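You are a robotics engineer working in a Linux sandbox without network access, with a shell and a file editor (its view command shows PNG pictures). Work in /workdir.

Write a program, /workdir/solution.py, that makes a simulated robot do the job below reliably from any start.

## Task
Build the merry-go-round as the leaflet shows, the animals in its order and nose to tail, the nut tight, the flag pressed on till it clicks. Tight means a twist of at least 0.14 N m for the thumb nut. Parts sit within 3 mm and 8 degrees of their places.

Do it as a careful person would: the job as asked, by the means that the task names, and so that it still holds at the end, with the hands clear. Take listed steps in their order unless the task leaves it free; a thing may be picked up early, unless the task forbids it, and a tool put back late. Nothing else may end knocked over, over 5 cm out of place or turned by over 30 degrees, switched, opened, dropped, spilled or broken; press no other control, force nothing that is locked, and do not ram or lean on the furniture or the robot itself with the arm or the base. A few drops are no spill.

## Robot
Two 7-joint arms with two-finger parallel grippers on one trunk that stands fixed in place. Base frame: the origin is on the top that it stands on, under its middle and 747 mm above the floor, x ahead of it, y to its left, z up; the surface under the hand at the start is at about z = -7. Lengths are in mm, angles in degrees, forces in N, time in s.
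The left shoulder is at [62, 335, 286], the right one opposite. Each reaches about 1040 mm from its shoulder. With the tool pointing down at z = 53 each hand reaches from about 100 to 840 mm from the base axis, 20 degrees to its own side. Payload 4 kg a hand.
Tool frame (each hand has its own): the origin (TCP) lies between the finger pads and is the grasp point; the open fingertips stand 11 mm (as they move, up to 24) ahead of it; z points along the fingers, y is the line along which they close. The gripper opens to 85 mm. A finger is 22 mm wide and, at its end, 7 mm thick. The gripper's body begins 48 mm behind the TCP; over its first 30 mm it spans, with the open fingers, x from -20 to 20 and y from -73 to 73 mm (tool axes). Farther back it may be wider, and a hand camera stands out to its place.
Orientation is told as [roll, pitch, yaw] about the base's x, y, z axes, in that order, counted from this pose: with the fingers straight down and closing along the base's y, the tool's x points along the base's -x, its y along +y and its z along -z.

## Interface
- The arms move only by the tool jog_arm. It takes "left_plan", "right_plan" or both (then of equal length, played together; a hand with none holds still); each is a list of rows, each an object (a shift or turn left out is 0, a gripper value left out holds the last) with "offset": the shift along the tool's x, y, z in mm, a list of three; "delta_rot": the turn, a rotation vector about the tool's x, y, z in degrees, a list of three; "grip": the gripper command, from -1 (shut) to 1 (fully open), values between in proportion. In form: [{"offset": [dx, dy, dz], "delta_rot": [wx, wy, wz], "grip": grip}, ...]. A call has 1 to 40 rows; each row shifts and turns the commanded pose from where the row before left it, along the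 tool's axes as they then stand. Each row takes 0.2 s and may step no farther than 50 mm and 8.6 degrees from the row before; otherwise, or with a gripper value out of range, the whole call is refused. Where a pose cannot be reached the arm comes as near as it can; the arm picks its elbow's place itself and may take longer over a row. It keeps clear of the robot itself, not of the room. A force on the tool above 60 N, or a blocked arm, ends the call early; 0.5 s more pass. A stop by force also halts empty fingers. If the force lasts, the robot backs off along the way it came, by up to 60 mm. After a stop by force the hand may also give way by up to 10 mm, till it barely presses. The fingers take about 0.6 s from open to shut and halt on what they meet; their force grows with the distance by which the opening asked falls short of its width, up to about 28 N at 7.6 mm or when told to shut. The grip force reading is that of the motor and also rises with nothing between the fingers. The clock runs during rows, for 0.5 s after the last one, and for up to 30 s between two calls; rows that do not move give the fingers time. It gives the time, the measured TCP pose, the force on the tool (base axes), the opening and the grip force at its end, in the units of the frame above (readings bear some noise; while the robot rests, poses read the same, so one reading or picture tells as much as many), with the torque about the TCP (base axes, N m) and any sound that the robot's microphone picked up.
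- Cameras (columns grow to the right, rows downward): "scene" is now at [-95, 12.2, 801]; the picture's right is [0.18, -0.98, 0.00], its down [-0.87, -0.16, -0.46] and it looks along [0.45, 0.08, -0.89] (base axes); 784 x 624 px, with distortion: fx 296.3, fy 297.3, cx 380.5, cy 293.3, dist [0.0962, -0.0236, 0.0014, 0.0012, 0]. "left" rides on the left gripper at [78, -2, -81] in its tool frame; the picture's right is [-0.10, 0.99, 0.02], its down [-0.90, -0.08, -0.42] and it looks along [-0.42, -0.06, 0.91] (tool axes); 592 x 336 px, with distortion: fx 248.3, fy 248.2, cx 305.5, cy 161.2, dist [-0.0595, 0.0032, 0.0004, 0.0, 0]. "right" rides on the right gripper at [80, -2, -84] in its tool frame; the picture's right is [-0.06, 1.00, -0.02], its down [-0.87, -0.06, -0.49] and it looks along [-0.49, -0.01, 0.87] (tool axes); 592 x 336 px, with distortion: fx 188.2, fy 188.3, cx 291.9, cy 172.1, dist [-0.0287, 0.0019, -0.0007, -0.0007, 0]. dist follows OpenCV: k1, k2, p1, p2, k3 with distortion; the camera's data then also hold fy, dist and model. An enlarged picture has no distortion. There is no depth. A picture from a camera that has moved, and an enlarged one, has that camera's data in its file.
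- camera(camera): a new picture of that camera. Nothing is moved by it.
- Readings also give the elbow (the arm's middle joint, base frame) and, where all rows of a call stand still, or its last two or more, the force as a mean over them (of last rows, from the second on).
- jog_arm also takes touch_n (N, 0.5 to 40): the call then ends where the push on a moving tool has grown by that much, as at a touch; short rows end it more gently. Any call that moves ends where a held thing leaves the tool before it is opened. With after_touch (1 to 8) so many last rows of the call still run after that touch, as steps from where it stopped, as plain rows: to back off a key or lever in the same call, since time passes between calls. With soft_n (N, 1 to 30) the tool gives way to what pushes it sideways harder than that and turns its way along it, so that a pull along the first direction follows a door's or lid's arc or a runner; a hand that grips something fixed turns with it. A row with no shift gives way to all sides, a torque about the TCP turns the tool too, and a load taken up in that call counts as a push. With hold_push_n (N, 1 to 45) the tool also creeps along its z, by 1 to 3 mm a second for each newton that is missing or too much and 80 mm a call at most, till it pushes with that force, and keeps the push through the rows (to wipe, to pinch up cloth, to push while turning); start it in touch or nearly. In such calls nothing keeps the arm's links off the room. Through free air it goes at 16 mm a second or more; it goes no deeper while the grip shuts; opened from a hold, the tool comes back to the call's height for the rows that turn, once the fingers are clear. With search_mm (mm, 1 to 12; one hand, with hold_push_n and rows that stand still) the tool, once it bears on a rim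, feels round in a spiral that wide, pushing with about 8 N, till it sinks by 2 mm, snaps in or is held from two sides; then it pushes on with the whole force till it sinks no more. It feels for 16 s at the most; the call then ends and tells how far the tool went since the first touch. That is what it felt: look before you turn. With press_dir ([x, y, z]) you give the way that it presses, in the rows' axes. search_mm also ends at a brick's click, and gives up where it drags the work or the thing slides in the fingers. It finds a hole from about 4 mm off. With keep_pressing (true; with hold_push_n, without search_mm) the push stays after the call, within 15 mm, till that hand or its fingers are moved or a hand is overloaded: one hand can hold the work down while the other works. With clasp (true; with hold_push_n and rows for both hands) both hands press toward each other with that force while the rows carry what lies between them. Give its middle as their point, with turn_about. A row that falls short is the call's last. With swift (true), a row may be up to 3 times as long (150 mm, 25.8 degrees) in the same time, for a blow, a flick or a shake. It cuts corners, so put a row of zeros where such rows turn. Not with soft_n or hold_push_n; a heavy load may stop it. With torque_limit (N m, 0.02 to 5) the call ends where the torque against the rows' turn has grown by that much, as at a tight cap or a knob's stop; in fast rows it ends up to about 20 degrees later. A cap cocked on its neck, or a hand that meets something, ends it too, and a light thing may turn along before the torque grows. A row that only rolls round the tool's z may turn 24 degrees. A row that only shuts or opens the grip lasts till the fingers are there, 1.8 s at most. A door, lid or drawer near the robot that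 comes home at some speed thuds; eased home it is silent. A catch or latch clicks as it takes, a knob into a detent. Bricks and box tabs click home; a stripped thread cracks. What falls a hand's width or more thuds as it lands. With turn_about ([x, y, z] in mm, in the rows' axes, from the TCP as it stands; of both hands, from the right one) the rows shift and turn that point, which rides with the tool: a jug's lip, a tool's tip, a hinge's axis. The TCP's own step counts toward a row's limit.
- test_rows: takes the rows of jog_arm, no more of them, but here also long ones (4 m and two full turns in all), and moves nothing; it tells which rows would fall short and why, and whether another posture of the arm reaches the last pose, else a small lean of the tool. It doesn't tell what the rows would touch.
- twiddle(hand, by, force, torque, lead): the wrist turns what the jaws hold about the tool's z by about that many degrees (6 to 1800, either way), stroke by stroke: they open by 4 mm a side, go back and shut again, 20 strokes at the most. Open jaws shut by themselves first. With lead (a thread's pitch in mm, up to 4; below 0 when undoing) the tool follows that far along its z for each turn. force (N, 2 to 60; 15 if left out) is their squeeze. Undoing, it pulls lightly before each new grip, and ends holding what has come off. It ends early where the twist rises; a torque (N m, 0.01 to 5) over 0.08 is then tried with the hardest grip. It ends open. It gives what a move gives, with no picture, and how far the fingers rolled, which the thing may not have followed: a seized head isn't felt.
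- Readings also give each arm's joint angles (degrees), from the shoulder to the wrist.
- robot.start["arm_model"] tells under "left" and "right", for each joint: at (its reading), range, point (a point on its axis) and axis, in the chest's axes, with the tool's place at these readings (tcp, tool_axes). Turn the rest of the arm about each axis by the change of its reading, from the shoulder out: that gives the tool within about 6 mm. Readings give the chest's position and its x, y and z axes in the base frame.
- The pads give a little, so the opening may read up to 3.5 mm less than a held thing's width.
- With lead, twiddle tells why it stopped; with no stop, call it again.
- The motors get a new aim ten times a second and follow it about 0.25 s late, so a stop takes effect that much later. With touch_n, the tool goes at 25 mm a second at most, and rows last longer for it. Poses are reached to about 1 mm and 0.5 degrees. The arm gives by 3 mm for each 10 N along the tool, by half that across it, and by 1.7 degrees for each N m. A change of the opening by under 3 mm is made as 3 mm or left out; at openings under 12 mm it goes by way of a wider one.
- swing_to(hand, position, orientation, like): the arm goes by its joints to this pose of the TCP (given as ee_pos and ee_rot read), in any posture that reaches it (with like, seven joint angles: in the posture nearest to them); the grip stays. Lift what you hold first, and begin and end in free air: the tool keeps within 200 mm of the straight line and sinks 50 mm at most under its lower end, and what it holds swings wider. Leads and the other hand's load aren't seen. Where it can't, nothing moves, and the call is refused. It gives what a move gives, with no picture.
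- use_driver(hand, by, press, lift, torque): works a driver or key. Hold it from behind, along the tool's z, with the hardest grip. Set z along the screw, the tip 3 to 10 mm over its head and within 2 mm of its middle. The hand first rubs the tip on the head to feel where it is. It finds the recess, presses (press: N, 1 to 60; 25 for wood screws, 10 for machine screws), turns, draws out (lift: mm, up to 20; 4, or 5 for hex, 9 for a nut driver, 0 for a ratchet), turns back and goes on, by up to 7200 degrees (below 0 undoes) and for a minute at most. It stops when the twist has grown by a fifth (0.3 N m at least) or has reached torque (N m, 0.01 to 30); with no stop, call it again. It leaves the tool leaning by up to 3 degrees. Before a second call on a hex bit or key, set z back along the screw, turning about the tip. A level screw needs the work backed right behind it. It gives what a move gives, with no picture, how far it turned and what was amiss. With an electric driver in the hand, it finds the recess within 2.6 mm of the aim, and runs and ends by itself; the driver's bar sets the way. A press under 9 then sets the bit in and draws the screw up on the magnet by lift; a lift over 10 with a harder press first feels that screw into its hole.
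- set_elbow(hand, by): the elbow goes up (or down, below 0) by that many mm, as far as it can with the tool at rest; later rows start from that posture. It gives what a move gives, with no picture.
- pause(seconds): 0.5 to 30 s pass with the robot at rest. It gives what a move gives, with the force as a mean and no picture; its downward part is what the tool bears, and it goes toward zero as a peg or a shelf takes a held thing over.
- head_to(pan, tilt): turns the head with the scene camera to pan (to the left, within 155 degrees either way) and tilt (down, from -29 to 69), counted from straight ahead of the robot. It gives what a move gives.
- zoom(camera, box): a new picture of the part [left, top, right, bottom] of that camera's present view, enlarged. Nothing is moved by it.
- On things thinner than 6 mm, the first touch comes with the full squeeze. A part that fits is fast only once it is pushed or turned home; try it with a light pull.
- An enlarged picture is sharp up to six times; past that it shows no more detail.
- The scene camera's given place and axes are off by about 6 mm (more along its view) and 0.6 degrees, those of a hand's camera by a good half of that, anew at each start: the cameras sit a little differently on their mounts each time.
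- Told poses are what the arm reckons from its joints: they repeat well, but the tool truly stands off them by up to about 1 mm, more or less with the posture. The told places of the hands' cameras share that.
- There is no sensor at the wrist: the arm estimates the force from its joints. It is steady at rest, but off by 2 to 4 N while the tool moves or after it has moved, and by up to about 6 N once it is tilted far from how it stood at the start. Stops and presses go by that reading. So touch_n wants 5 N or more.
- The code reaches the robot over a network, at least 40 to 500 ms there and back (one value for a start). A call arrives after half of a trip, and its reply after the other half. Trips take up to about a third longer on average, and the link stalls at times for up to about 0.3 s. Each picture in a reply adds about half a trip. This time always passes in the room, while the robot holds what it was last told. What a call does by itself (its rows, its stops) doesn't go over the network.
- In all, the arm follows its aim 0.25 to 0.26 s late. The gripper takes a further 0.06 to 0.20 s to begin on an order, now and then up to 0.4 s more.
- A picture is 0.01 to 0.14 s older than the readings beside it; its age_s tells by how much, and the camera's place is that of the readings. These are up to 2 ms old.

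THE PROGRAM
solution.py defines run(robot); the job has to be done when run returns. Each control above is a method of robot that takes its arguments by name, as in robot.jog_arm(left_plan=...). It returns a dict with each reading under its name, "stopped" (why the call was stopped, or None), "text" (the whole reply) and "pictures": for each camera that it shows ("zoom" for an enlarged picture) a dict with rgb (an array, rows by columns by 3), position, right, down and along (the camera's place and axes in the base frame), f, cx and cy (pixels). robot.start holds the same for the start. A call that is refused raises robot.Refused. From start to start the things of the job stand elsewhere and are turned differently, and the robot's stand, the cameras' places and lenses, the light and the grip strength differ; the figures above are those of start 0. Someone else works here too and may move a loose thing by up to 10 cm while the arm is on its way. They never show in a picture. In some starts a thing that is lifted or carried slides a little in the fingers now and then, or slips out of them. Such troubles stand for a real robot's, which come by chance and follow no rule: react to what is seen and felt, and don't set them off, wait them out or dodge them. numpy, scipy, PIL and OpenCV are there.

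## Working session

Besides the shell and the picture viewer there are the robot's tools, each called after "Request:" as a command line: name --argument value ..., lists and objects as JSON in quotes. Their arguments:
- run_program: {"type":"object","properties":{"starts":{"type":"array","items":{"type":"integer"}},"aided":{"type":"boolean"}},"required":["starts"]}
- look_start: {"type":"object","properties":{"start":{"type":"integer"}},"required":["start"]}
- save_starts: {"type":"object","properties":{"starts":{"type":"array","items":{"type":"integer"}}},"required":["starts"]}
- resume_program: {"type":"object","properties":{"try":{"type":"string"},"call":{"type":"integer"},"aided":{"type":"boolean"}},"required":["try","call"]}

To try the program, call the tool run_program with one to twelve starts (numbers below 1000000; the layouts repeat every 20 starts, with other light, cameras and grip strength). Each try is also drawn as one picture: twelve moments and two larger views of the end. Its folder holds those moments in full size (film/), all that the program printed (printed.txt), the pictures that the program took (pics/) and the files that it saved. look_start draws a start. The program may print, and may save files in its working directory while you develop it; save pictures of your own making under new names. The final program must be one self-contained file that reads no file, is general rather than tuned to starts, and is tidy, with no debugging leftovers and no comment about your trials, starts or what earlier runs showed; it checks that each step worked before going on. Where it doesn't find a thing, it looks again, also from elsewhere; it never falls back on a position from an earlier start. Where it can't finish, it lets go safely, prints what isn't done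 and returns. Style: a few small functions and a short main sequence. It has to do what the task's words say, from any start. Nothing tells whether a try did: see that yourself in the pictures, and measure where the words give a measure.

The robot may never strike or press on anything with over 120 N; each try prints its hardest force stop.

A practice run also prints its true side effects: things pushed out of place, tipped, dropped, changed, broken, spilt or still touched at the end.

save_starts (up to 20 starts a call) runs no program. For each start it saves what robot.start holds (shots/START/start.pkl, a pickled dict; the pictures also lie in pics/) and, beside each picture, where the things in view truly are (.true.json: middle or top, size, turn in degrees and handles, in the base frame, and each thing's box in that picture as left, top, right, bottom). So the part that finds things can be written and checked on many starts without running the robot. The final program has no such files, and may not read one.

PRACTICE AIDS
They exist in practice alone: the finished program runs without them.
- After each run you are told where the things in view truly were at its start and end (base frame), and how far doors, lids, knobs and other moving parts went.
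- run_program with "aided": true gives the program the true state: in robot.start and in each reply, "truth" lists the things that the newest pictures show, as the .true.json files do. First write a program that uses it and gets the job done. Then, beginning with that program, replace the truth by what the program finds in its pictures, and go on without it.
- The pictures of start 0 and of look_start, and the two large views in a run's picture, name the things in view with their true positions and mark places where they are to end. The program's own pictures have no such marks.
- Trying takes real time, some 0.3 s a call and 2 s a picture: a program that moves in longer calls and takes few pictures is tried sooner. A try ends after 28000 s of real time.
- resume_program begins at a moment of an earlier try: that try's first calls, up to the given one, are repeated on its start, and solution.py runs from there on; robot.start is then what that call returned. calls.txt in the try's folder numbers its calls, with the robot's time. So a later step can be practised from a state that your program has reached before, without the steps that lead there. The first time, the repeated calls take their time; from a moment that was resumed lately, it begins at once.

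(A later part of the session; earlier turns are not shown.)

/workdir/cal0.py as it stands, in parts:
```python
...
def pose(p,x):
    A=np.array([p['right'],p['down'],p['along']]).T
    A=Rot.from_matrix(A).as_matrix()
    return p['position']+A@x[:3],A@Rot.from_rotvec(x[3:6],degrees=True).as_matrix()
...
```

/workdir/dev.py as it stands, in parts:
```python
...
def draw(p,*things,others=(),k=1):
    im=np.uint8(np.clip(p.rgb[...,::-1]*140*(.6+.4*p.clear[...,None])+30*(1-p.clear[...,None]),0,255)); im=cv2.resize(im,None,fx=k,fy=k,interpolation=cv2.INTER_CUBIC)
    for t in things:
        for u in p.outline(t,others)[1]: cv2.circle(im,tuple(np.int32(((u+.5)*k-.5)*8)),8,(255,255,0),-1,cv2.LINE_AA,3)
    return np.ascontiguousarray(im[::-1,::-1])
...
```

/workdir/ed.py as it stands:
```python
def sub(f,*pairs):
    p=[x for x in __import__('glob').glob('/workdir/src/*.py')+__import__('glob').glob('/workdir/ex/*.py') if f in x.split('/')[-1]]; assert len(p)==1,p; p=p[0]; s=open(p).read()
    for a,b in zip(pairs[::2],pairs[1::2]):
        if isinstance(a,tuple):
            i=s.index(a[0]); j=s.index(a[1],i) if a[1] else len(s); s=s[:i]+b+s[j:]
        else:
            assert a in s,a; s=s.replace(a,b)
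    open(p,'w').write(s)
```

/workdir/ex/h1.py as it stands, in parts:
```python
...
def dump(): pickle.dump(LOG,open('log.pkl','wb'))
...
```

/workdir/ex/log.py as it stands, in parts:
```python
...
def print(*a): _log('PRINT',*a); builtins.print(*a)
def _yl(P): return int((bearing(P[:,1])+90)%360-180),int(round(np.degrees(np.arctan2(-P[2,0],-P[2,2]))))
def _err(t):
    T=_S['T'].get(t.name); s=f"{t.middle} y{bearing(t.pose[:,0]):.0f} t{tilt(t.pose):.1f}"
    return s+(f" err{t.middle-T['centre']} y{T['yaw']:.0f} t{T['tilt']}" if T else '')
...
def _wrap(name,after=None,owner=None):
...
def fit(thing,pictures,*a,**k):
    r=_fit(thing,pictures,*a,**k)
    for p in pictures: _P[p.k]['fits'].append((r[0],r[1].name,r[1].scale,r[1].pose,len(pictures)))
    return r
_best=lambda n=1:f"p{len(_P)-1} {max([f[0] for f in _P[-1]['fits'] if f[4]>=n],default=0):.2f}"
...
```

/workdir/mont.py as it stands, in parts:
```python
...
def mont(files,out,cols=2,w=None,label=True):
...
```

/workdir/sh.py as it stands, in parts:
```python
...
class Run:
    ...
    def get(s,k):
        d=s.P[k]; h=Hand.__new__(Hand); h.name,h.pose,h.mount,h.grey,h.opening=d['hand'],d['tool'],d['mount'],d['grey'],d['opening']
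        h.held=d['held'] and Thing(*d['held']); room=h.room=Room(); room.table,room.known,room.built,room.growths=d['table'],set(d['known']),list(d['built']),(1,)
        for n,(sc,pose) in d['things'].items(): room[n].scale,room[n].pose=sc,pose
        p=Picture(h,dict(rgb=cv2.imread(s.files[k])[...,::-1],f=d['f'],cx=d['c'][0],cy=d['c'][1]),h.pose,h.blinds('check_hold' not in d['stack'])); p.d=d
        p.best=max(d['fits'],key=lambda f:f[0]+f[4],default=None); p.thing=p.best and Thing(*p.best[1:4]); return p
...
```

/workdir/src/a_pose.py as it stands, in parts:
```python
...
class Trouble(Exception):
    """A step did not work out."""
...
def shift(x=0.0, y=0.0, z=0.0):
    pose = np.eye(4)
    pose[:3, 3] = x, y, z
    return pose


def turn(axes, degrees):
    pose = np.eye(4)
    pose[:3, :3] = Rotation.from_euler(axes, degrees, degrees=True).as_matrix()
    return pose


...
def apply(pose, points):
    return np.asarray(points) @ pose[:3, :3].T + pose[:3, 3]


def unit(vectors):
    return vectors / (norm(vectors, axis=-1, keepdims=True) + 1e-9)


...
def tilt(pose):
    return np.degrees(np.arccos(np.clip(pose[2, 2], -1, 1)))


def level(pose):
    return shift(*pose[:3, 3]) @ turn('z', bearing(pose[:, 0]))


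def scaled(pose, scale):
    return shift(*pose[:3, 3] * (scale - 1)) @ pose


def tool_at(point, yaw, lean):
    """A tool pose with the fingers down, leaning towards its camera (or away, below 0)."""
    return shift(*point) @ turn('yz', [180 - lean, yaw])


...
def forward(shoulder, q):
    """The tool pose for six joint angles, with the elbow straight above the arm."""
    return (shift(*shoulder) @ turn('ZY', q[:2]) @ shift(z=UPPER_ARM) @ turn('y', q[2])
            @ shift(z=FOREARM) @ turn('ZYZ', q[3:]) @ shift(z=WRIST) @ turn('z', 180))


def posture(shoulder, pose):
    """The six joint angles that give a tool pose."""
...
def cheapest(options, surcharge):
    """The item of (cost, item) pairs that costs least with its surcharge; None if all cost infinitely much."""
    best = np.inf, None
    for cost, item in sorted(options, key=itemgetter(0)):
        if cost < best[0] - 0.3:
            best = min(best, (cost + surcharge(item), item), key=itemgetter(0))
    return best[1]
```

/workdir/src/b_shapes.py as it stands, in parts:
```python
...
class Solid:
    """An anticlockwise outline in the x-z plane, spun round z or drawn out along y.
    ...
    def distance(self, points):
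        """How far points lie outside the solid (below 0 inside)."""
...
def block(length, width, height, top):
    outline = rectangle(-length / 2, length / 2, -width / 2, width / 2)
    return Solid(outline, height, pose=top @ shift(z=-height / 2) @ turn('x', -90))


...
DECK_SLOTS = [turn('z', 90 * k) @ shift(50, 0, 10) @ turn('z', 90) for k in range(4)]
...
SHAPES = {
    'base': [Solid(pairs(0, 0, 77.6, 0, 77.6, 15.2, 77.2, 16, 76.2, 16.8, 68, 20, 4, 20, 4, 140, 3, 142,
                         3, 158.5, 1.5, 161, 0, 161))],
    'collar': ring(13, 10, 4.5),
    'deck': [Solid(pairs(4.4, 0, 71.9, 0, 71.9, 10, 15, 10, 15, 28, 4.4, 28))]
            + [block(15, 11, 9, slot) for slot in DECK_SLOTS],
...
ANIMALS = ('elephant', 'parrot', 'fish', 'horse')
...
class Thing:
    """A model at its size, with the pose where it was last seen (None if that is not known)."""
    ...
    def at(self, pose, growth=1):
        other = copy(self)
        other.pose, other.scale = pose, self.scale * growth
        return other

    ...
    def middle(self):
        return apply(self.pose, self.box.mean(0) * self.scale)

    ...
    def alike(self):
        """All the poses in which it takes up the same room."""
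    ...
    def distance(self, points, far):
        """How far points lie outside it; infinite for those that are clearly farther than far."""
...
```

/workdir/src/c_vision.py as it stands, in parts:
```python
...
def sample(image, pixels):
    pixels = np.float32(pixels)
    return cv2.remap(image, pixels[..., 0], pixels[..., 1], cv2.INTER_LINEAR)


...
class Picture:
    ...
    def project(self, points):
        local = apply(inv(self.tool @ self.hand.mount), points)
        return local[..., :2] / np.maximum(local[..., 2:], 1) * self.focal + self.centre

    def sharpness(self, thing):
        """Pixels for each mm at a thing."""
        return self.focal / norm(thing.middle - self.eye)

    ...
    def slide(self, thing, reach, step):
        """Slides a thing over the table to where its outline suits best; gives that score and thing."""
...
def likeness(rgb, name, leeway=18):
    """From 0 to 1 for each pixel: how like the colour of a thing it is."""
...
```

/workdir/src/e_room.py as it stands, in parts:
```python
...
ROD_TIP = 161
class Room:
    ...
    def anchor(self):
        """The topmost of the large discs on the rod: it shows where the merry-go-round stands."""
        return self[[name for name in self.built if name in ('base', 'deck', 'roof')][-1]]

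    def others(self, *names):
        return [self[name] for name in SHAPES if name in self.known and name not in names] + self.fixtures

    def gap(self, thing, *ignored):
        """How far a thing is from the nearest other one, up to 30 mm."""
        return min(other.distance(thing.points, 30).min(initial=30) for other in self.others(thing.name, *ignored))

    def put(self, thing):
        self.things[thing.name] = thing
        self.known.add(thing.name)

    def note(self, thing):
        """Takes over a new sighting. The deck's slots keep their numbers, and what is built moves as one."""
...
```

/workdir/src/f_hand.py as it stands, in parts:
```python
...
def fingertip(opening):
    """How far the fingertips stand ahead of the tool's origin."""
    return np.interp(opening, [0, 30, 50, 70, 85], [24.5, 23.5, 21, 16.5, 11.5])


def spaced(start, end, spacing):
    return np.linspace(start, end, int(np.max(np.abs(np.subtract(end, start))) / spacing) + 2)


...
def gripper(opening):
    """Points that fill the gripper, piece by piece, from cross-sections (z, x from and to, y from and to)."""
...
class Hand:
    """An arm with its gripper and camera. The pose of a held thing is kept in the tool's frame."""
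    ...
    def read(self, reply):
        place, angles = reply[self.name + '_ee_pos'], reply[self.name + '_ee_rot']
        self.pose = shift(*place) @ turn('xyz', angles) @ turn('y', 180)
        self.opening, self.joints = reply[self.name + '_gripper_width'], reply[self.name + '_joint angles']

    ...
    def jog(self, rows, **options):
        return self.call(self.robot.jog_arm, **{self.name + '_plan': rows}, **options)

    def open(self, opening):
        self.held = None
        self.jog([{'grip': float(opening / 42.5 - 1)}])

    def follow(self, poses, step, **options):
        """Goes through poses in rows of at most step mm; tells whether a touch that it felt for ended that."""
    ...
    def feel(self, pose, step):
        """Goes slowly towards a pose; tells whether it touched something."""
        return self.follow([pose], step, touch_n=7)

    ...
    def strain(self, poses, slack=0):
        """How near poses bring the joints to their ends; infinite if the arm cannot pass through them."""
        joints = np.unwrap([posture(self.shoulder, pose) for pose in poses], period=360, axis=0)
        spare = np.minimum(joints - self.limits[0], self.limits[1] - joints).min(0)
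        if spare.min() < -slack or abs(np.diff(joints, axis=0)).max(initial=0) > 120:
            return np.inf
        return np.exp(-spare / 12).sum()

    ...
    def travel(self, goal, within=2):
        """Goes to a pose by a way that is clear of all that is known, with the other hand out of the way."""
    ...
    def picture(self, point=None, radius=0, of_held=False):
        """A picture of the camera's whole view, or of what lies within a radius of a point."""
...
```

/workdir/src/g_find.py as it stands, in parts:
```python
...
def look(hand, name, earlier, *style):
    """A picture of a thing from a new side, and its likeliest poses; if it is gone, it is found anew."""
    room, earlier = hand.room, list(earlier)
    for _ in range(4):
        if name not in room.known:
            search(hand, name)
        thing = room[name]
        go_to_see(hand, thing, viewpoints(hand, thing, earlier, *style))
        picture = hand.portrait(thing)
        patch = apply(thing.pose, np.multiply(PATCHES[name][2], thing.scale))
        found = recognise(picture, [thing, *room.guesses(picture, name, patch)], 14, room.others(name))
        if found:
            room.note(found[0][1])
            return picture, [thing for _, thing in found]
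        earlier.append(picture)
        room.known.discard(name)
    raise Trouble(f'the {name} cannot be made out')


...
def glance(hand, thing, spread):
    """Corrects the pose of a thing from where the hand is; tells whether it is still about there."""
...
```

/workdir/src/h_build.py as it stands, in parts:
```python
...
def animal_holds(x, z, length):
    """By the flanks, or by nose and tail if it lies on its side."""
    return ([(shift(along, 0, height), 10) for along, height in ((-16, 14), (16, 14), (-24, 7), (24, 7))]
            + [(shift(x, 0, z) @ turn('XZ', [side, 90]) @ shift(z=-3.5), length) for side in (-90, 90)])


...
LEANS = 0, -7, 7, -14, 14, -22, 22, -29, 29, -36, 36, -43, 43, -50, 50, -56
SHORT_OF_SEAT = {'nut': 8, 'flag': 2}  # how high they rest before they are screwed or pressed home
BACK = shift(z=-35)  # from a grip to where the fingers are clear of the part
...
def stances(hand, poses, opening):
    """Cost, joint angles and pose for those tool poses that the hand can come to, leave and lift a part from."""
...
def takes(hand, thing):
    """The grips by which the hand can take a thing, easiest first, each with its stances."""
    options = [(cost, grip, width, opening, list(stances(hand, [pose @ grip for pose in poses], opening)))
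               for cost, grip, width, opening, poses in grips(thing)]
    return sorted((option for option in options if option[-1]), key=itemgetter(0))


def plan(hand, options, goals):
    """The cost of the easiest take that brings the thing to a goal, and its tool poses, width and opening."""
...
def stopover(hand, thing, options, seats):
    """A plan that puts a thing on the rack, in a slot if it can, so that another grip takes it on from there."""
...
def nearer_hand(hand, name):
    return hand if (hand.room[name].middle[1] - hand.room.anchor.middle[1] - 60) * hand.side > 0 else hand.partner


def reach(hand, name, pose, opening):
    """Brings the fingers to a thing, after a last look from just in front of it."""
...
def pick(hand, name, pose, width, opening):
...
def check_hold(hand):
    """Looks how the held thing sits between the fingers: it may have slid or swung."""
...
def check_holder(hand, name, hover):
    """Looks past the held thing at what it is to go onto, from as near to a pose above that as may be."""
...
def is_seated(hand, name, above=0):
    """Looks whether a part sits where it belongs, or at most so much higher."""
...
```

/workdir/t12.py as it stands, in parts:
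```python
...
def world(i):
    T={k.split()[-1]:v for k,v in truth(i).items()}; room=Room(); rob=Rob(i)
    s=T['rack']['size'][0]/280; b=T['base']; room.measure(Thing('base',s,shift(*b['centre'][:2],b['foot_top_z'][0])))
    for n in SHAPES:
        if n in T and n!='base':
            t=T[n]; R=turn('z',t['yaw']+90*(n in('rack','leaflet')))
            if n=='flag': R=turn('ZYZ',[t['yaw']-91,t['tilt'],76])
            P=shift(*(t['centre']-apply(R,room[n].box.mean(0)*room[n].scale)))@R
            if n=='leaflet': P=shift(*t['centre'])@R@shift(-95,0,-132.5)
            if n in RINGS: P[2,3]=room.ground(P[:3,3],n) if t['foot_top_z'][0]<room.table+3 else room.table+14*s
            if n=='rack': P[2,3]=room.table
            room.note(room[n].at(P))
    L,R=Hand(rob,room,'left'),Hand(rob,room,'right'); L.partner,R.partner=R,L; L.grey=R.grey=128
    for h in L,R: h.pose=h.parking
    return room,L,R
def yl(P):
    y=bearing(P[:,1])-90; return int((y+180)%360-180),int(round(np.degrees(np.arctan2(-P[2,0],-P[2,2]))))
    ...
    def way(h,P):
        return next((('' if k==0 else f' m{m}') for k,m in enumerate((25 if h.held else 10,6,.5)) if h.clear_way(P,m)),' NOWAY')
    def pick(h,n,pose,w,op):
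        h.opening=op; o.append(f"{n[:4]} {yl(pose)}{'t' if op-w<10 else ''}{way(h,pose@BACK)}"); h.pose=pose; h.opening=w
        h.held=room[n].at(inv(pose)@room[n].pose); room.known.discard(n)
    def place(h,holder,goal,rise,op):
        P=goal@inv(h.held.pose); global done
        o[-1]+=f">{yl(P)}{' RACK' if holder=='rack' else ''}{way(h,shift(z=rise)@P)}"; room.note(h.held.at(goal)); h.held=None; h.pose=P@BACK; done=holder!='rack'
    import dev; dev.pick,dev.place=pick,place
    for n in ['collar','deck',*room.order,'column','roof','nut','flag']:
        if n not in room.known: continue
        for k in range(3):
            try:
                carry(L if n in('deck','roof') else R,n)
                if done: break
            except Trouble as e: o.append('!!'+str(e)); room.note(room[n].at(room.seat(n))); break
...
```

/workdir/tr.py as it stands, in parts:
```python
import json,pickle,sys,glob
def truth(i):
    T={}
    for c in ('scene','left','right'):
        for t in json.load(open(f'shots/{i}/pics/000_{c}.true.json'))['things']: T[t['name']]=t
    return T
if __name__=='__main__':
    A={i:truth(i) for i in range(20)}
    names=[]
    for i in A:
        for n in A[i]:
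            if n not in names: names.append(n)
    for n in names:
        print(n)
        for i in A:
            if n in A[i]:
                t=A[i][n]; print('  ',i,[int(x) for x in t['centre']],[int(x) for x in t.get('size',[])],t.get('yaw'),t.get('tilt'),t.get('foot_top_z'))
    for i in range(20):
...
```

View /workdir/v/a.png

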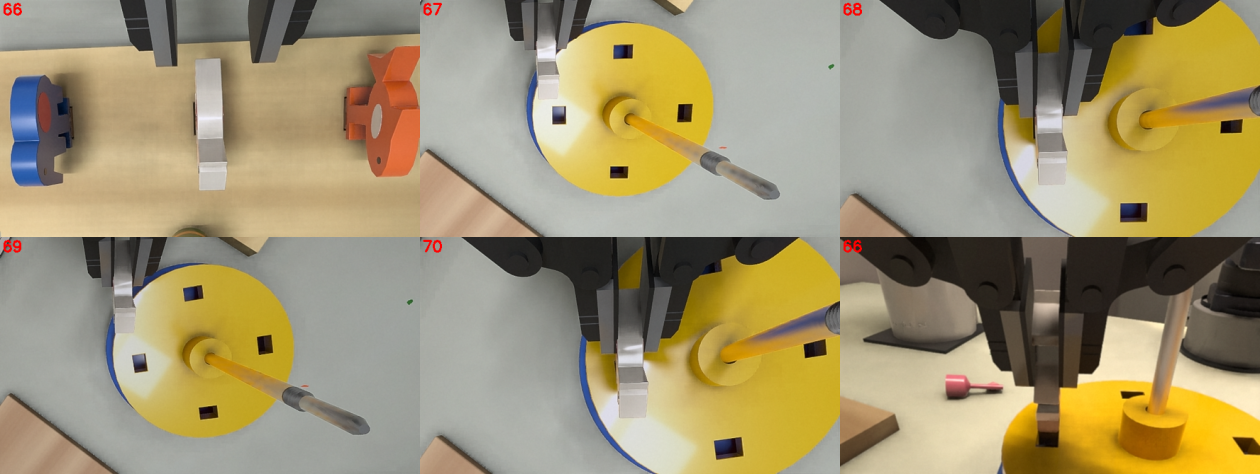

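```bash
cd /workdir && python - <<'E'
from sh import *
ims=[]
for a,k in (('26:17',92),('26:17',91),('21:4',70),('20:4',72)):
    p=Run(*a.split(':')).get(k); h=p.hand; t=h.held.at(h.pose@h.held.pose); c=p.project(apply(t.pose,[0,0,-3-(14 if k==70 else 0)])); s=p.sharpness(t)*20
    im=cv2.warpAffine(np.uint8(np.clip(p.rgb[...,::-1]**.7*170,0,255)),np.float32([[157/s,0,157-c[0]*157/s],[0,157/s,157-c[1]*157/s]]),(314,314),flags=cv2.INTER_CUBIC); ims.append(im[::-1,::-1].copy())
mont(ims,'v/a.png',4,314)
E
```

```text
(no output)
```

View /workdir/v/a.png

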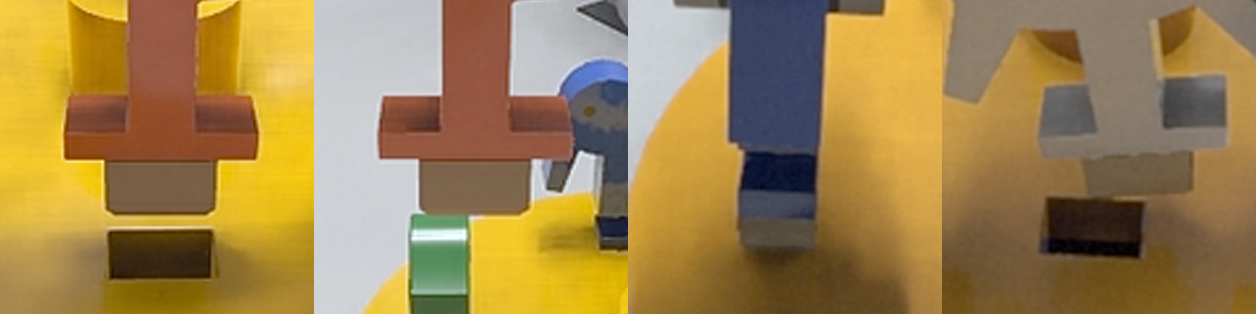

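```bash
cd /workdir && cat > t20.py <<'E'
from sh import *
K=9; acc={n:[] for n in ANIMALS}
for a in ('22:0','26:17','21:4','26:1','20:4'):
    r=Run(*a.split(':'))
    for k,d in enumerate(r.P[:110]):
        f=[f for f in d['fits'] if f[1] in ANIMALS and f[4]==1 and f[0]>.74]
        if not f or d['stack'][-1] not in('look',): continue
        f=max(f,key=lambda f:f[0]); t=Thing(*f[1:4]); p=r.get(k); c=unit(p.eye-t.middle)@t.pose[:3,1]
        if abs(c)<.35: continue
        z,x=np.mgrid[55:-3:-1/K,-30:30:1/K]; P=np.dstack([x,np.sign(c)*5+0*x,z]); im=sample(p.rgb,p.project(apply(t.pose,P*t.scale)))
        g=np.hypot(*np.gradient(np.log(im+.08),axis=(0,1))).sum(2); acc[t.name].append(np.minimum(g,.25)/.25)
ims=[]
for n in ANIMALS:
    im=cv2.cvtColor(np.uint8(255-255*np.mean(acc[n],0)),cv2.COLOR_GRAY2BGR); print(n,len(acc[n]))
    for v in SHAPES[n][0].outline: cv2.circle(im,(int((v.real+30)*K),int((55-v.imag)*K)),2,(0,0,255),-1)
    ims.append(im)
mont(ims,'v/a.png',2,540)
E
python t20.py
```

```text
elephant 7
parrot 5
fish 7
horse 10
```

View /workdir/v/a.png

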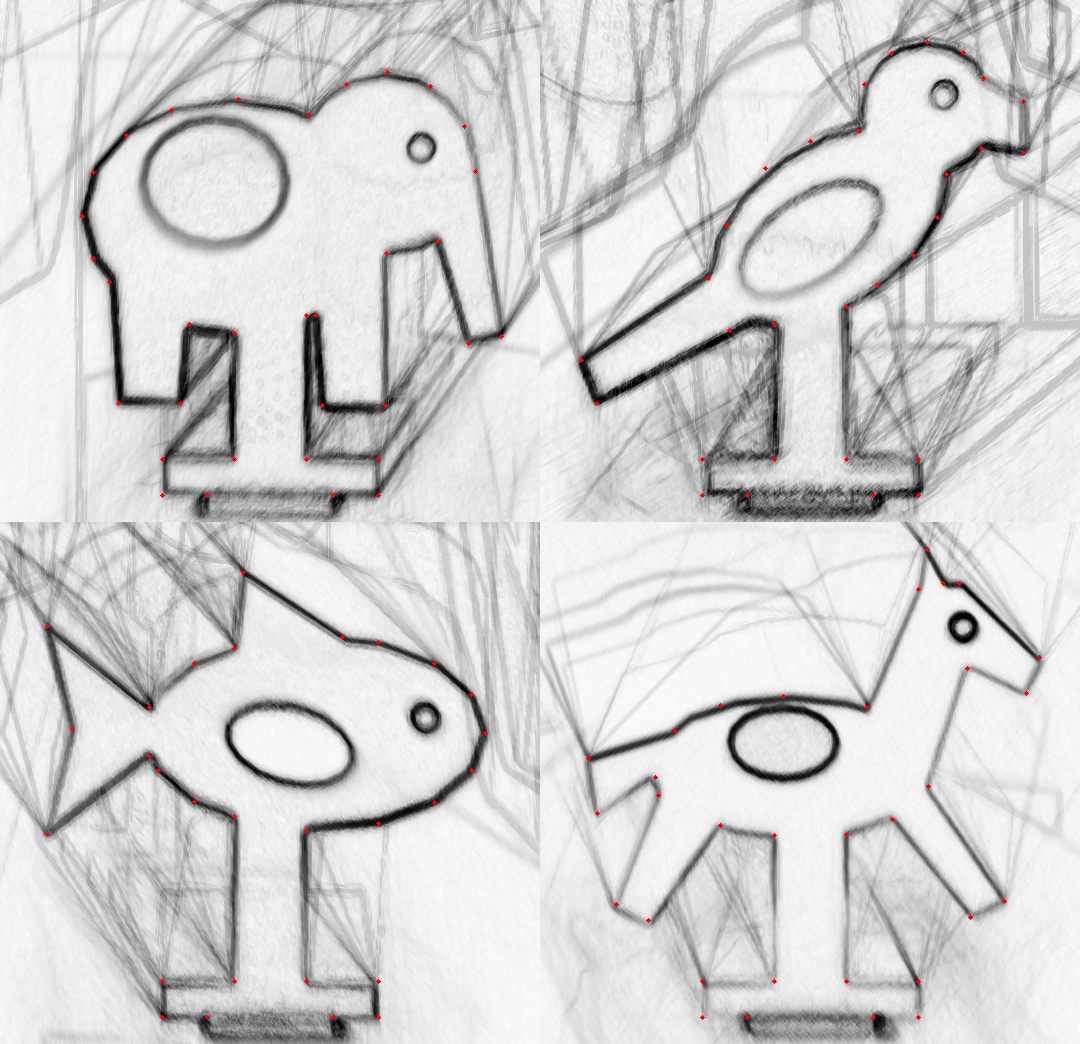

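```bash
cd /workdir && python - <<'E'
from ed import sub
sub('build','''[(shift(along, 0, height), 10) for along, height in ((-16, 14), (16, 14), (-24, 7), (24, 7))]''','''[(shift(along, 0, 14), 10) for along in (-16, -10, 10, 16)]''',
"'fish': animal_holds(0, 33, 48) + [(shift(z=10) @ turn('z', 90), 48)],","'fish': animal_holds(0, 33, 48),",
('def best_deck_pose','def nearer_hand'),'',
('def lower(','def is_seated'),'''def lower(hand, depth, on_rod=False):
    """Lowers the held thing, feeling its way where it catches on the rod; tells whether it rests at about that depth."""
    height = hand.pose[2, 3] - depth
    for searches in range(3 * on_rod, -1, -1):
        touched = hand.feel(shift(z=height - 8 - hand.pose[2, 3]) @ hand.pose, 2.5 if on_rod else 1.3)
        if hand.pose[2, 3] < height + (10 if depth > 50 else 4):
            return touched
        if searches:
            hand.jog([{}] * 3, hold_push_n=8, search_mm=4, press_dir=hand.down)
    return False


def place(hand, holder, goal, opening):
    """Sets the held thing down at a pose on a holder, straight from above, and lets go."""
    room, name = hand.room, hand.held.name
    on_rod = holder != 'rack' and name not in ANIMALS
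    rise = room.table + ROD_TIP * hand.held.scale + 20 - goal[2, 3] if on_rod else 30
    goal = inv(level(room[holder].pose)) @ shift(z=rise) @ goal

    def hover():
        return level(room[holder].pose) @ goal @ shift(*offset) @ inv(hand.held.pose)

    for offset in [(0, 0)] * 3 if on_rod else DABS:
        check_holder(hand, holder, hover())
        hand.travel(hover())
        check_hold(hand)
        glance(hand, room[holder], (1, 1, 0.1, 0, 0, 1))
        hand.move(hover(), within=0.2)
        if lower(hand, rise, on_rod):
            room.put(hand.held.at(hand.pose @ hand.held.pose))
            hand.open(opening)
            return hand.move(hand.pose @ BACK, within=2)
        hand.move(shift(z=hover()[2, 3] - hand.pose[2, 3]) @ hand.pose, within=2)
    raise Trouble(f'the {name} does not go home')


def stroke(hand, name, poses):
    """Draws a thing along under the shut fingertips, which follow poses that lie just above it."""
    reach(hand, name, poses[0], 0)
    hand.feel(shift(z=-10) @ hand.pose, 1)
    lowered = shift(*(hand.pose - poses[0])[:3, 3])
    hand.follow([lowered @ pose for pose in poses[1:]], 4, hold_push_n=6, press_dir=hand.down)
    hand.move(shift(z=20) @ hand.pose, within=2)


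def turn_deck(hand, name, options):
    """Turns the deck, if that is worth it, so that an animal's slot comes to where it is easiest to get at."""
    room, stations = hand.room, []
    for _ in range(24):
        tip = room.seat(name) @ tool_at((0, -3, 5), 90, 10) @ shift(z=-fingertip(0))
        stations.append((plan(hand, options, [room.seat(name)])[0], tip, hand.crowding([tip], 0), copy(room.things)))
        room.note(room['deck'].at(level(room['deck'].pose) @ turn('z', 15)))
    arcs = []
    for each, sense, count in product((hand, hand.partner), (1, -1), range(2, 24)):
        costs, tips, crowding, things = zip(*(stations[sense * k] for k in range(count)))
        arcs.append((costs[-1] + count / 30 + (each.strain(tips) + max(crowding)) / 5, each, tips, things[-1]))
    cost, each, tips, things = min(arcs, key=itemgetter(0))
    if cost + 0.5 < stations[0][0]:
        stroke(each, 'deck', tips)
        room.things = things
        for part in room.built[2:]:
            look(each, part, [])


def carry(hand, name):
    """Takes a part to its seat or, where no grip serves at both ends, to a stopover; tells whether there was a way."""
    room, thing = hand.room, hand.room[name]
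    options = takes(hand, thing)
    if name in ANIMALS:
        turn_deck(hand, name, options)
    seats = thing.at(room.seat(name) @ shift(z=SHORT_OF_SEAT.get(name, 0))).alike()
    if name == 'deck':
        seats = [seat @ turn('z', yaw) for seat, yaw in product(seats, range(0, 90, 18))]
    holder, way = room.anchor.name, plan(hand, options, seats)[1]
    if way is None:
        holder, way = 'rack', stopover(hand, thing, options, seats)
    if way:
        start, end, width, opening = way
        pick(hand, name, start, width, opening)
        place(hand, holder, end @ inv(start) @ thing.pose, opening)
    return bool(way)


def drag(hand, name):
    """Draws a part that cannot be gripped into the open; tells whether there was a way."""
    room, thing = hand.room, hand.room[name]
    top = thing.points[thing.points[:, 2] > thing.points[:, 2].max() - 2].mean(0)
    tips = [tool_at(top + [0, 0, 4], yaw, lean) @ shift(-np.clip(lean / 2, -9, 9), 0, -fingertip(0))
            for yaw, lean in product(range(0, 360, 20), LEANS) if np.ptp(thing.points[:, 2]) < 38]
    options = [(cost - tilt(pose) / 20, pose) for cost, _, pose in stances(hand, tips, 0)]
    moves = [shift(*apply(turn('z', yaw), [35, 0, 0])) for yaw in range(0, 360, 20)]
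    for move in sorted(moves, key=lambda move: -room.gap(thing.at(shift(z=1) @ move @ thing.pose)) - move[0, 3] / 4)[:6]:
        pose = cheapest(options, lambda pose: 0 if any(stances(hand, [move @ pose], 0)) else np.inf)
        if pose is not None:
            stroke(hand, name, [pose, move @ pose])
            return True
    return False


''',
"BACK = shift(z=-35)","DABS = (0, 0), (0, 0), (1.5, 0), (-1.5, 0), (0, 1), (0, -1), (3, 0), (-3, 0), (1.5, 1), (-1.5, -1), (1.5, -1), (-1.5, 1)\nBACK = shift(z=-35)",
"""[(shift(z=13) @ turn('z', yaw), 30) for yaw in range(0, 90, 18)]""","""[(shift(z=13) @ turn('z', yaw), 30) for yaw in range(0, 90, 18)]""",
"""    for stop, onward in [(slot, seats) for slot in slots] + [(top, seats + slots) for top in tops
                                                             if room.gap(thing.at(top), 'rack') > 22]:
""","""    for stop in slots + [top for top in tops if room.gap(thing.at(top), 'rack') > 22]:
""","thing.at(stop)), onward)","thing.at(stop)), seats + slots * (tilt(thing.pose) > 20))")
sub('hand','''    def call(self''','''    @property
    def down(self):
        return (-self.pose[2, :3]).tolist()

    def call(self''',
'''        points = np.concatenate(gripper(round(opening)))[::5 if margin else 1]
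        need = margin + 0.8 + (fingertip(opening) - points[:, 2]) / 22
        if self.held:
            points, need = np.r_[points, self.held.points], np.r_[need, [margin + 0.8] * len(self.held.points)]
        points = np.array([apply(pose, points) for pose in poses])
        y, z = points[..., 1], points[..., 2]
        gaps = [z - self.room.table, y - self.room.sides[0] + margin, self.room.sides[1] - y + margin,
                np.maximum(self.side * y + 290, 320 - z)]  # the last is the parked arm
        tightness = np.array([(gap / need).min() for gap in gaps + [t.distance(points, 30) for t in self.room.others()]])
''','''        own = np.concatenate(gripper(round(opening)))[::5 if margin else 1]
        load = self.held.points if self.held else own[:0]
        need = margin + 0.8 + np.r_[(fingertip(opening) - own[:, 2]) / 22, [0] * len(load)]
        points = np.array([apply(pose, np.r_[own, load]) for pose in poses])
        y, z = points[..., 1], points[..., 2]
        walls = min(y[:, :len(own)].min() - self.room.sides[0], self.room.sides[1] - y[:, :len(own)].max()) + margin
        gaps = [walls, z - self.room.table, np.maximum(self.side * y + 290, 320 - z)]  # the last is the parked arm
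        gaps += [thing.distance(points, 25 + margin) for thing in self.room.others()]
        tightness = np.array([(gap / need).min() for gap in gaps])
''')
sub('room','''            return level(self['deck'].pose) @ scaled(DECK_SLOTS[self.order.index(name)], scale)
''','''            slots = {animal: scaled(slot, scale) for animal, slot in zip(self.order, DECK_SLOTS)}
            deck = max(self['deck'].alike(), key=lambda pose: sum(norm(pose @ slots[animal] - self[animal].pose) < 15
                                                                  for animal in slots if animal in self.built))
            return level(deck) @ slots[name]
''','''    def seat(self''','''    def note_tub(self, picture):
        """Makes an obstacle of each large blue patch, as high as a tub."""
        top = self.table + 100
        grid = plane(top)
        blue = sample(likeness(picture.rgb, 'base'), picture.project(grid)) > 0.8
        for contour in cv2.findContours(cv2.dilate(cv2.medianBlur(np.uint8(blue), 5), None, iterations=5), 0, 1)[0]:
            corners = cv2.convexHull(cv2.approxPolyDP(contour, 2, True), clockwise=True)[:, 0]
            if cv2.contourArea(corners) > 7500:
                outline = grid[corners[:, 1], corners[:, 0], :2] @ [1, 1j]
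                self.fixtures.append(Thing('tub', 1, shift(z=top - 50) @ turn('x', 90) @ turn('x', -90),
                                           [Solid(outline, 100, pose=turn('x', -90))]))

    def seat(self''',
'''        grid = np.mgrid[-40:640:2.0, -700:720:2.0, :1].transpose(3, 1, 2, 0)[0] + [0, 0, self.table + place[2]]
''','''        grid = plane(self.table + place[2])
''','''class Room:''','''def plane(height):
    """A grid of points over the table."""
    return np.mgrid[-40:640:2.0, -700:720:2.0, :1].transpose(3, 1, 2, 0)[0] + [0, 0, height]


class Room:''', " @ turn('x', 90) @ turn('x', -90),",",")
sub('find','''    score, seen = max((fit(guess, [picture], spread, 2, others) for guess in (thing, picture.slide(thing, 6, 1.5)[1])),
                      key=itemgetter(0))
''','''    spun = [thing.at(thing.pose @ turn('z', yaw)) for yaw in (range(-42, 46, 3) if thing.name == 'deck' else [0])]
    _, slid = max((picture.slide(guess, 6, 1.5) for guess in spun), key=itemgetter(0))
    score, seen = max((fit(guess, [picture], spread, 2, others) for guess in (thing, slid)), key=itemgetter(0))
''')
sub('main',"""        room.built.append(name)
        if name == 'deck':
            room.put(room[name].at(best_deck_pose(hand, room[name].alike())))
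        return True
""","""        room.built.append(name)
        return True
""","""    room = hand.room
    if is_seated(""","""    room = hand.room
    room.built = [part for part in room.built if part != name]
    if is_seated(""","""    right.room.order = read""","""    left.room.note_tub(left.picture())
    right.room.order = read""","('collar', 'deck', *room.order, 'column', 'roof', 'nut')","('collar', 'deck', *room.order, 'column', *room.order, 'roof', 'nut')")
sub('log',"    setattr(owner,name,g) if","    g.__name__=name\n    setattr(owner,name,g) if","_wrap('drag'","_wrap('stroke',lambda r,h,n,P:f'{n} {h.name} {_yl(P[0])} {_yl(P[-1])} {len(P)}')\n_wrap('note_tub',lambda r,room,p:[f.box[:,:2].ravel() for f in room.fixtures[3:]]+[_S['T'].get('tub',{}).get(k) for k in('centre','size')],Room)\n_wrap('drag'",
"""f"{n} {_yl(h.pose)} {_best()}")""","""f"{n} {_yl(h.pose)} {_best()} {_err(h.room[n])}")""",
"    _P.append(dict(k=p.k,","    if len(_P)%20==19: pickle.dump(_P,open('log.pkl','wb'))\n    if len(_P)>330: raise SystemError('too many pictures')\n    _P.append(dict(k=p.k,n=_S['n'],")
E
cat > t21.py <<'E'
from sh import *
ims=[]
for a in ('22:0','26:17','21:4','26:1','26:3'):
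    r=Run(*a.split(':')); p=r.get(0); room=p.hand.room; room.table=r.P[-1]['table']; room.note_tub(p); T=p.d['truth']['tub']
    print([(f.box[:,:2].ravel(),f.distance(np.array([T['centre'],[300,400,50]]),200)) for f in room.fixtures[3:]],T['centre'],T['size'])
    im=draw(p)
    for f in room.fixtures[3:]:
        for u in p.project(f.points): cv2.circle(im,(591-int(u[0]),335-int(u[1])),1,(0,255,255),-1)
    ims.append(im)
mont(ims,'v/a.png',3,420)
E
python t21.py
```

```text
[] [612.0, 410.0, 38.0] [329.0, 229.0, 91.0]
[(array([382., 354., 606., 694.]), array([-42.74, 103.41]))] [523.0, 536.0, 42.0] [331.0, 251.0, 86.0]
[(array([408., 276., 618., 582.]), array([-42.43, 116.69]))] [534.0, 430.0, 41.0] [294.0, 228.0, 84.0]
[(array([366., 278., 570., 616.]), array([-43.67,  84.26]))] [505.0, 449.0, 40.0] [318.0, 243.0, 88.0]
[(array([430., 292., 548., 618.]), array([ 22.83, 134.66]))] [566.0, 448.0, 37.0] [315.0, 249.0, 90.0]
```

View /workdir/v/a.png

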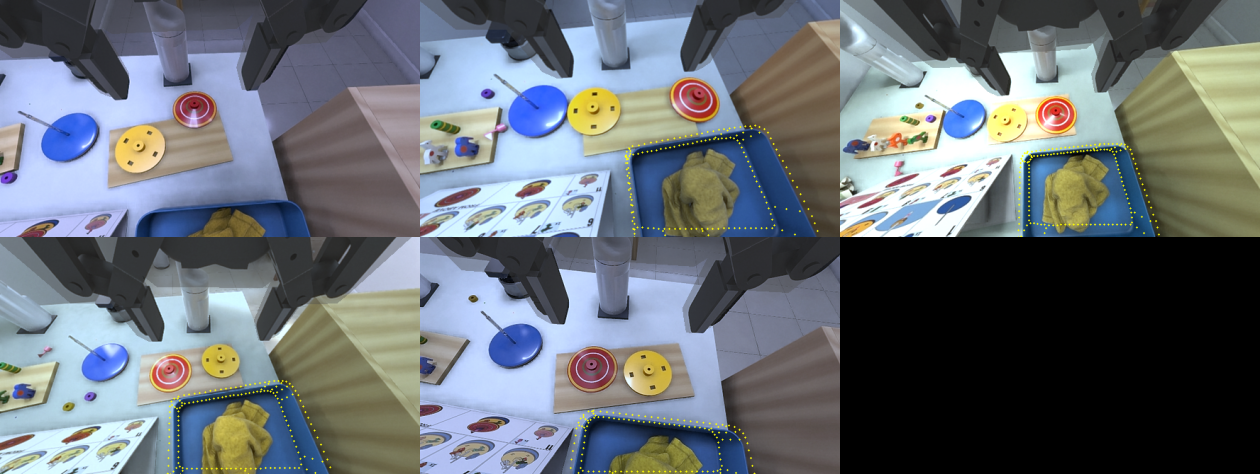

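```bash
cd /workdir && python - <<'E'
from ed import sub
sub('room',('    def note_tub','    def seat('),'''    def note_tub(self, picture):
        """Makes an obstacle of the blue tub that stands behind the parts, and of all that is behind it."""
        grid = plane(self.table + 100)
        blue = cv2.medianBlur(np.uint8(sample(likeness(picture.rgb, 'base'), picture.project(grid)) > 0.8), 5)
        for contour in cv2.findContours(cv2.dilate(blue.T, None, iterations=5), cv2.RETR_EXTERNAL, cv2.CHAIN_APPROX_NONE)[0]:
            if np.ptp(contour[..., 1]) > 120:
                corners = cv2.approxPolyDP(contour, 2, True)
                outline = cv2.convexHull(np.int32(np.r_[corners, corners + [125, 0]]))[:, 0] @ [2, 2j]
                self.fixtures.append(Thing('tub', 1, shift(*grid[0, 0]), [Solid(outline, 100, pose=shift(z=-50) @ turn('x', -90))]))

''')
s=open('/workdir/t12.py').read()
s=s.replace("    import dev; dev.pick,dev.place=pick,place","""    def stroke(h,n,P):
        h.opening=0; h.pose=h.parking; o.append(f"STROKE{h.name[0]} {_yl(P[0])}>{_yl(P[-1])}{len(P)}{way(h,P[0]@BACK)}")
        if n!='deck': room.note(room[n].at(P[-1]@inv(P[0])@room[n].pose))
    _yl=yl
    import dev; dev.pick,dev.place,dev.stroke,dev.look=pick,place,stroke,lambda *a:0""")
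s=s.replace("carry(L if n in('deck','roof') else R,n)\n","h=nearer_hand(R,n); done=False\n                if not any(m(e,n) for m,e in product((carry,drag),(h,h.partner))): raise Trouble(n)\n").replace("range(3):\n            try","range(4):\n            try")
s=s.replace("        return next(((","        h.joints=[0]*6+[posture(h.shoulder,h.pose)[5]*h.side]\n        return next(((")
s=s.replace("h.held=room[n].at(inv(pose)@room[n].pose);","h.held=room[n].at(inv(pose)@room[n].pose); o[-1]+=f'x{h.held.middle[0]:.0f}' if n in ANIMALS else h.name[0];")
open('/workdir/t12.py','w').write(s)
E
python t21.py | cut -c1-80
cat > pl.sh <<'E'
export OMP_NUM_THREADS=1 OPENBLAS_NUM_THREADS=1
timeout 560 python t12.py $1 > v/p1.txt 2>&1 & timeout 560 python t12.py $2 > v/p2.txt 2>&1; wait; cat v/p1.txt v/p2.txt
E
bash pl.sh "2 3 6 7" "13 15 17 19"
```

```text
[(array([ 528.,  946.,  870., 1286.]), array([-45.62, 191.47]))] [612.0, 410.0, 
[(array([ 422., 1054.,  896., 1394.]), array([-42.74, 100.25]))] [523.0, 536.0, 
[(array([ 448.,  976.,  908., 1282.]), array([-42.43, 115.31])), (array([566., 6
[(array([ 406.,  978.,  856., 1316.]), array([-43.67,  84.63]))] [505.0, 449.0, 
[(array([ 470.,  988.,  836., 1318.]), array([-45.04, 134.66]))] [566.0, 448.0, 
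Traceback (most recent call last):
  File "/workdir/t12.py", line 47, in <module>
    if not any(m(e,n) for m,e in product((carry,drag),(h,h.partner))): raise Trouble(n)
           ~~~^^^^^^^^^^^^^^^^^^^^^^^^^^^^^^^^^^^^^^^^^^^^^^^^^^^^^^^
  File "/workdir/t12.py", line 47, in <genexpr>
    if not any(m(e,n) for m,e in product((carry,drag),(h,h.partner))): raise Trouble(n)
               ~^^^^^
  File "/workdir/src/h_build.py", line 219, in carry
    place(hand, holder, end @ inv(start) @ thing.pose, opening)
    ~~~~~^^^^^^^^^^^^^^^^^^^^^^^^^^^^^^^^^^^^^^^^^^^^^^^^^^^^^^
TypeError: place() missing 1 required positional argument: 'op'
Traceback (most recent call last):
  File "/workdir/t12.py", line 47, in <module>
    if not any(m(e,n) for m,e in product((carry,drag),(h,h.partner))): raise Trouble(n)
           ~~~^^^^^^^^^^^^^^^^^^^^^^^^^^^^^^^^^^^^^^^^^^^^^^^^^^^^^^^
  File "/workdir/t12.py", line 47, in <genexpr>
    if not any(m(e,n) for m,e in product((carry,drag),(h,h.partner))): raise Trouble(n)
               ~^^^^^
  File "/workdir/src/h_build.py", line 219, in carry
    place(hand, holder, end @ inv(start) @ thing.pose, opening)
    ~~~~~^^^^^^^^^^^^^^^^^^^^^^^^^^^^^^^^^^^^^^^^^^^^^^^^^^^^^^
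TypeError: place() missing 1 required positional argument: 'op'
```

```bash
cd /workdir && python - <<'E'
from ed import sub
sub('room','''picture.project(grid)) > 0.8), 5)
''','''picture.project(grid)) > 0.8), 5)
        blue[grid[..., 1] < self['base'].middle[1] + 100] = 0
''')
s=open('/workdir/t12.py').read()
s=s.replace("def place(h,holder,goal,rise,op):\n","def place(h,holder,goal,op):\n        rise=30 if holder=='rack' or h.held.name in ANIMALS else room.table+161*h.held.scale+20-goal[2,3]\n")
s=s.replace("    L,R=Hand(rob","    x=max(380,min(room['deck'].middle[0],room['roof'].middle[0])+85); room.fixtures.append(Thing('tub',1,shift(x+150,b['centre'][1]+420,room.table),[block(300,340,100,shift(z=100))]))\n    L,R=Hand(rob")
open('/workdir/t12.py','w').write(s)
E
bash pl.sh "2 3 6 7" "13 15 17 19"
```

```text
Traceback (most recent call last):
  File "/workdir/t12.py", line 54, in <module>
    if n=='deck': room.put(room[n].at(best_deck_pose(R,room[n].alike())))
                                      ^^^^^^^^^^^^^^
NameError: name 'best_deck_pose' is not defined
Traceback (most recent call last):
  File "/workdir/t12.py", line 54, in <module>
    if n=='deck': room.put(room[n].at(best_deck_pose(R,room[n].alike())))
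                                      ^^^^^^^^^^^^^^
NameError: name 'best_deck_pose' is not defined
```

```bash
cd /workdir && sed -i '/best_deck_pose/d' t12.py && bash pl.sh "2 3 6 7" "13 15 17 19"
```

```text
Traceback (most recent call last):
  File "/workdir/t12.py", line 49, in <module>
    if not any(m(e,n) for m,e in product((carry,drag),(h,h.partner))): raise Trouble(n)
           ~~~^^^^^^^^^^^^^^^^^^^^^^^^^^^^^^^^^^^^^^^^^^^^^^^^^^^^^^^
  File "/workdir/t12.py", line 49, in <genexpr>
    if not any(m(e,n) for m,e in product((carry,drag),(h,h.partner))): raise Trouble(n)
               ~^^^^^
  File "/workdir/src/h_build.py", line 215, in carry
    holder, way = 'rack', stopover(hand, thing, options, seats)
                          ~~~~~~~~^^^^^^^^^^^^^^^^^^^^^^^^^^^^^
  File "/workdir/src/h_build.py", line 84, in stopover
    if first and plan(taker, takes(taker, thing.at(stop)), seats + slots * (tilt(thing.pose) > 20))[1]:
                                                                   ~~~~~~^~~~~~~~~~~~~~~~~~~~~~~~~
TypeError: can't multiply sequence by non-int of type 'numpy.bool'
13 coll (-59,36)r>(160,36) | deck (-118,-56) NOWAYr>(-54,-56) NOWAY | hors (8,-22)x9>(35,-22) | elep (-172,29)x-5>(125,29) | parr (9,-22)x9>(35,-22) | fish (8,-22)x8>(-54,-22) | colu (-20,-29)r>(-20,-29) | roof (20,-22)l>(20,-22) | nut (-40,-14)r>(-20,-14) | flag (114,1)r>(120,97) 118
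15 coll (-180,36)r>(160,36) | deck (-116,-50)l>(36,-50) NOWAY | STROKEl (90,10)>(15,10)6 | hors (5,-22)x10>(105,-22) | elep (-175,29)x-5>(-164,29) | STROKEl (-164,10)>(90,10)8 | parr (5,-22)x10>(0,-22) | STROKEr (-179,10)>(-104,10)6 | fish (5,-22)x8>(-14,-22) | colu (-20,-36)r>(-20,-36) | roof (0,-14)l>(0,-14) | nut (-20,-36)r>(-20,-36) | flag (-157,-20)r>(120,76) 68
17 coll (-180,43)r>(160,43) | deck (162,36)l>(-180,36) | hors (5,22)x-11>(108,22) | STROKEr (108,10)>(-131,10)9 | elep (7,-22)x7>(-41,-22) | parr (5,-14)x14>(-131,-14) | STROKEl (48,10)>(-146,10)12 | fish (5,-22)x4>(-56,-22) | colu (-40,-36)r>(-40,-36) | roof (-40,-29)l>(-80,-29) | nut (0,-29)r>(-20,-29) | STROKEr (120,0)>(120,0)2 | flag (-57,-18)r>(140,54) 110
Traceback (most recent call last):
  File "/workdir/t12.py", line 49, in <module>
    if not any(m(e,n) for m,e in product((carry,drag),(h,h.partner))): raise Trouble(n)
           ~~~^^^^^^^^^^^^^^^^^^^^^^^^^^^^^^^^^^^^^^^^^^^^^^^^^^^^^^^
  File "/workdir/t12.py", line 49, in <genexpr>
    if not any(m(e,n) for m,e in product((carry,drag),(h,h.partner))): raise Trouble(n)
               ~^^^^^
  File "/workdir/src/h_build.py", line 215, in carry
    holder, way = 'rack', stopover(hand, thing, options, seats)
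                          ~~~~~~~~^^^^^^^^^^^^^^^^^^^^^^^^^^^^^
  File "/workdir/src/h_build.py", line 84, in stopover
    if first and plan(taker, takes(taker, thing.at(stop)), seats + slots * (tilt(thing.pose) > 20))[1]:
                                                                   ~~~~~~^~~~~~~~~~~~~~~~~~~~~~~~~
TypeError: can't multiply sequence by non-int of type 'numpy.bool'
```

```bash
cd /workdir && python - <<'E'
from ed import sub
sub('build',"seats + slots * (tilt(thing.pose) > 20))","seats + (slots if tilt(stop) > 20 else []))")
E
cat > t22.py <<'E'
from t12 import *
room,L,R=world(15); t=room['deck']; room.known.discard('collar')
seats=[s@turn('z',y) for s,y in product(t.at(room.seat('deck')).alike(),range(0,90,18))]
opt=takes(L,t); print(sorted({yl(p[2]) for o in opt for p in o[-1] if abs(yl(p[2])[1])>=36}).__repr__().replace(' ',''))
c,(a,b,w,op)=plan(L,opt,seats); print(c,a[:3,3],posture(L.shoulder,a),b[:3,3],posture(L.shoulder,b),posture(L.shoulder,shift(z=150)@b),room.sides)
L.pose=a; L.opening=w; L.held=t.at(inv(a)@t.pose); room.known.discard('deck')
for q in spaced(posture(L.shoulder,shift(z=230)@a),posture(L.shoulder,shift(z=180)@b),20):
    P=forward(L.shoulder,q); print(P[:3,3],yl(P),apply(P,[0,0,-350]),L.crowding([P],w,6))
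E
python t22.py
```

```text
[(-116,-56),(-116,-50)]
3.7934781931170045 [359.35 296.42  39.59] [-51.61  50.68 131.3   65.91  49.17 177.65] [273.43 -43.43  60.02] [-30.01  52.37 102.25 -51.49  63.43 154.03] [-30.01  35.38  99.08 -45.95  76.83 137.95] (np.float64(-671.0), np.float64(509.0))
[359.35 296.42 269.59] (-116, -50) [241.82  55.44 494.57] 0.02442304923978725
[338.24 291.71 252.99] (-123, -44) [260.42  52.06 495.92] 0.023900207888782953
[317.26 282.52 237.98] (-135, -33) [279.32  49.99 496.81] 0.022775405407965986
[297.09 268.98 224.81] (-153, -16) [298.39  49.23 497.22] 0.021151033735154104
[278.35 251.34 213.68] (-174, 3) [317.51  49.76 497.11] 0.019394859183984134
[261.67 229.92 204.79] (166, 19) [336.58  51.55 496.46] 0.018067841255755352
[247.59 205.14 198.3 ] (152, 28) [355.48  54.57 495.26] 0.01716456489062146
[236.63 177.48 194.33] (141, 31) [374.11  58.74 493.49] 0.01647463518534281
[229.21 147.52 192.97] (130, 29) [392.38  64.02 491.14] 0.015562057251182976
[225.72 115.88 194.28] (116, 21) [410.19  70.33 488.21] 0.014747833825431819
[226.4   83.22 198.28] (98, 6) [427.48  77.57 484.69] 0.01622411127788545
[231.47  50.23 204.93] (77, -14) [444.19  85.67 480.6 ] 0.021465452032338145
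[241.01  17.65 214.18] (58, -31) [460.26  94.54 475.94] 0.11025162556015122
[255.03 -13.8  225.92] (44, -43) [475.65 104.07 470.73] 0.07382666321923408
[273.43 -43.43 240.02] (36, -50) [490.34 114.17 464.99] 0.012035943288911295
```

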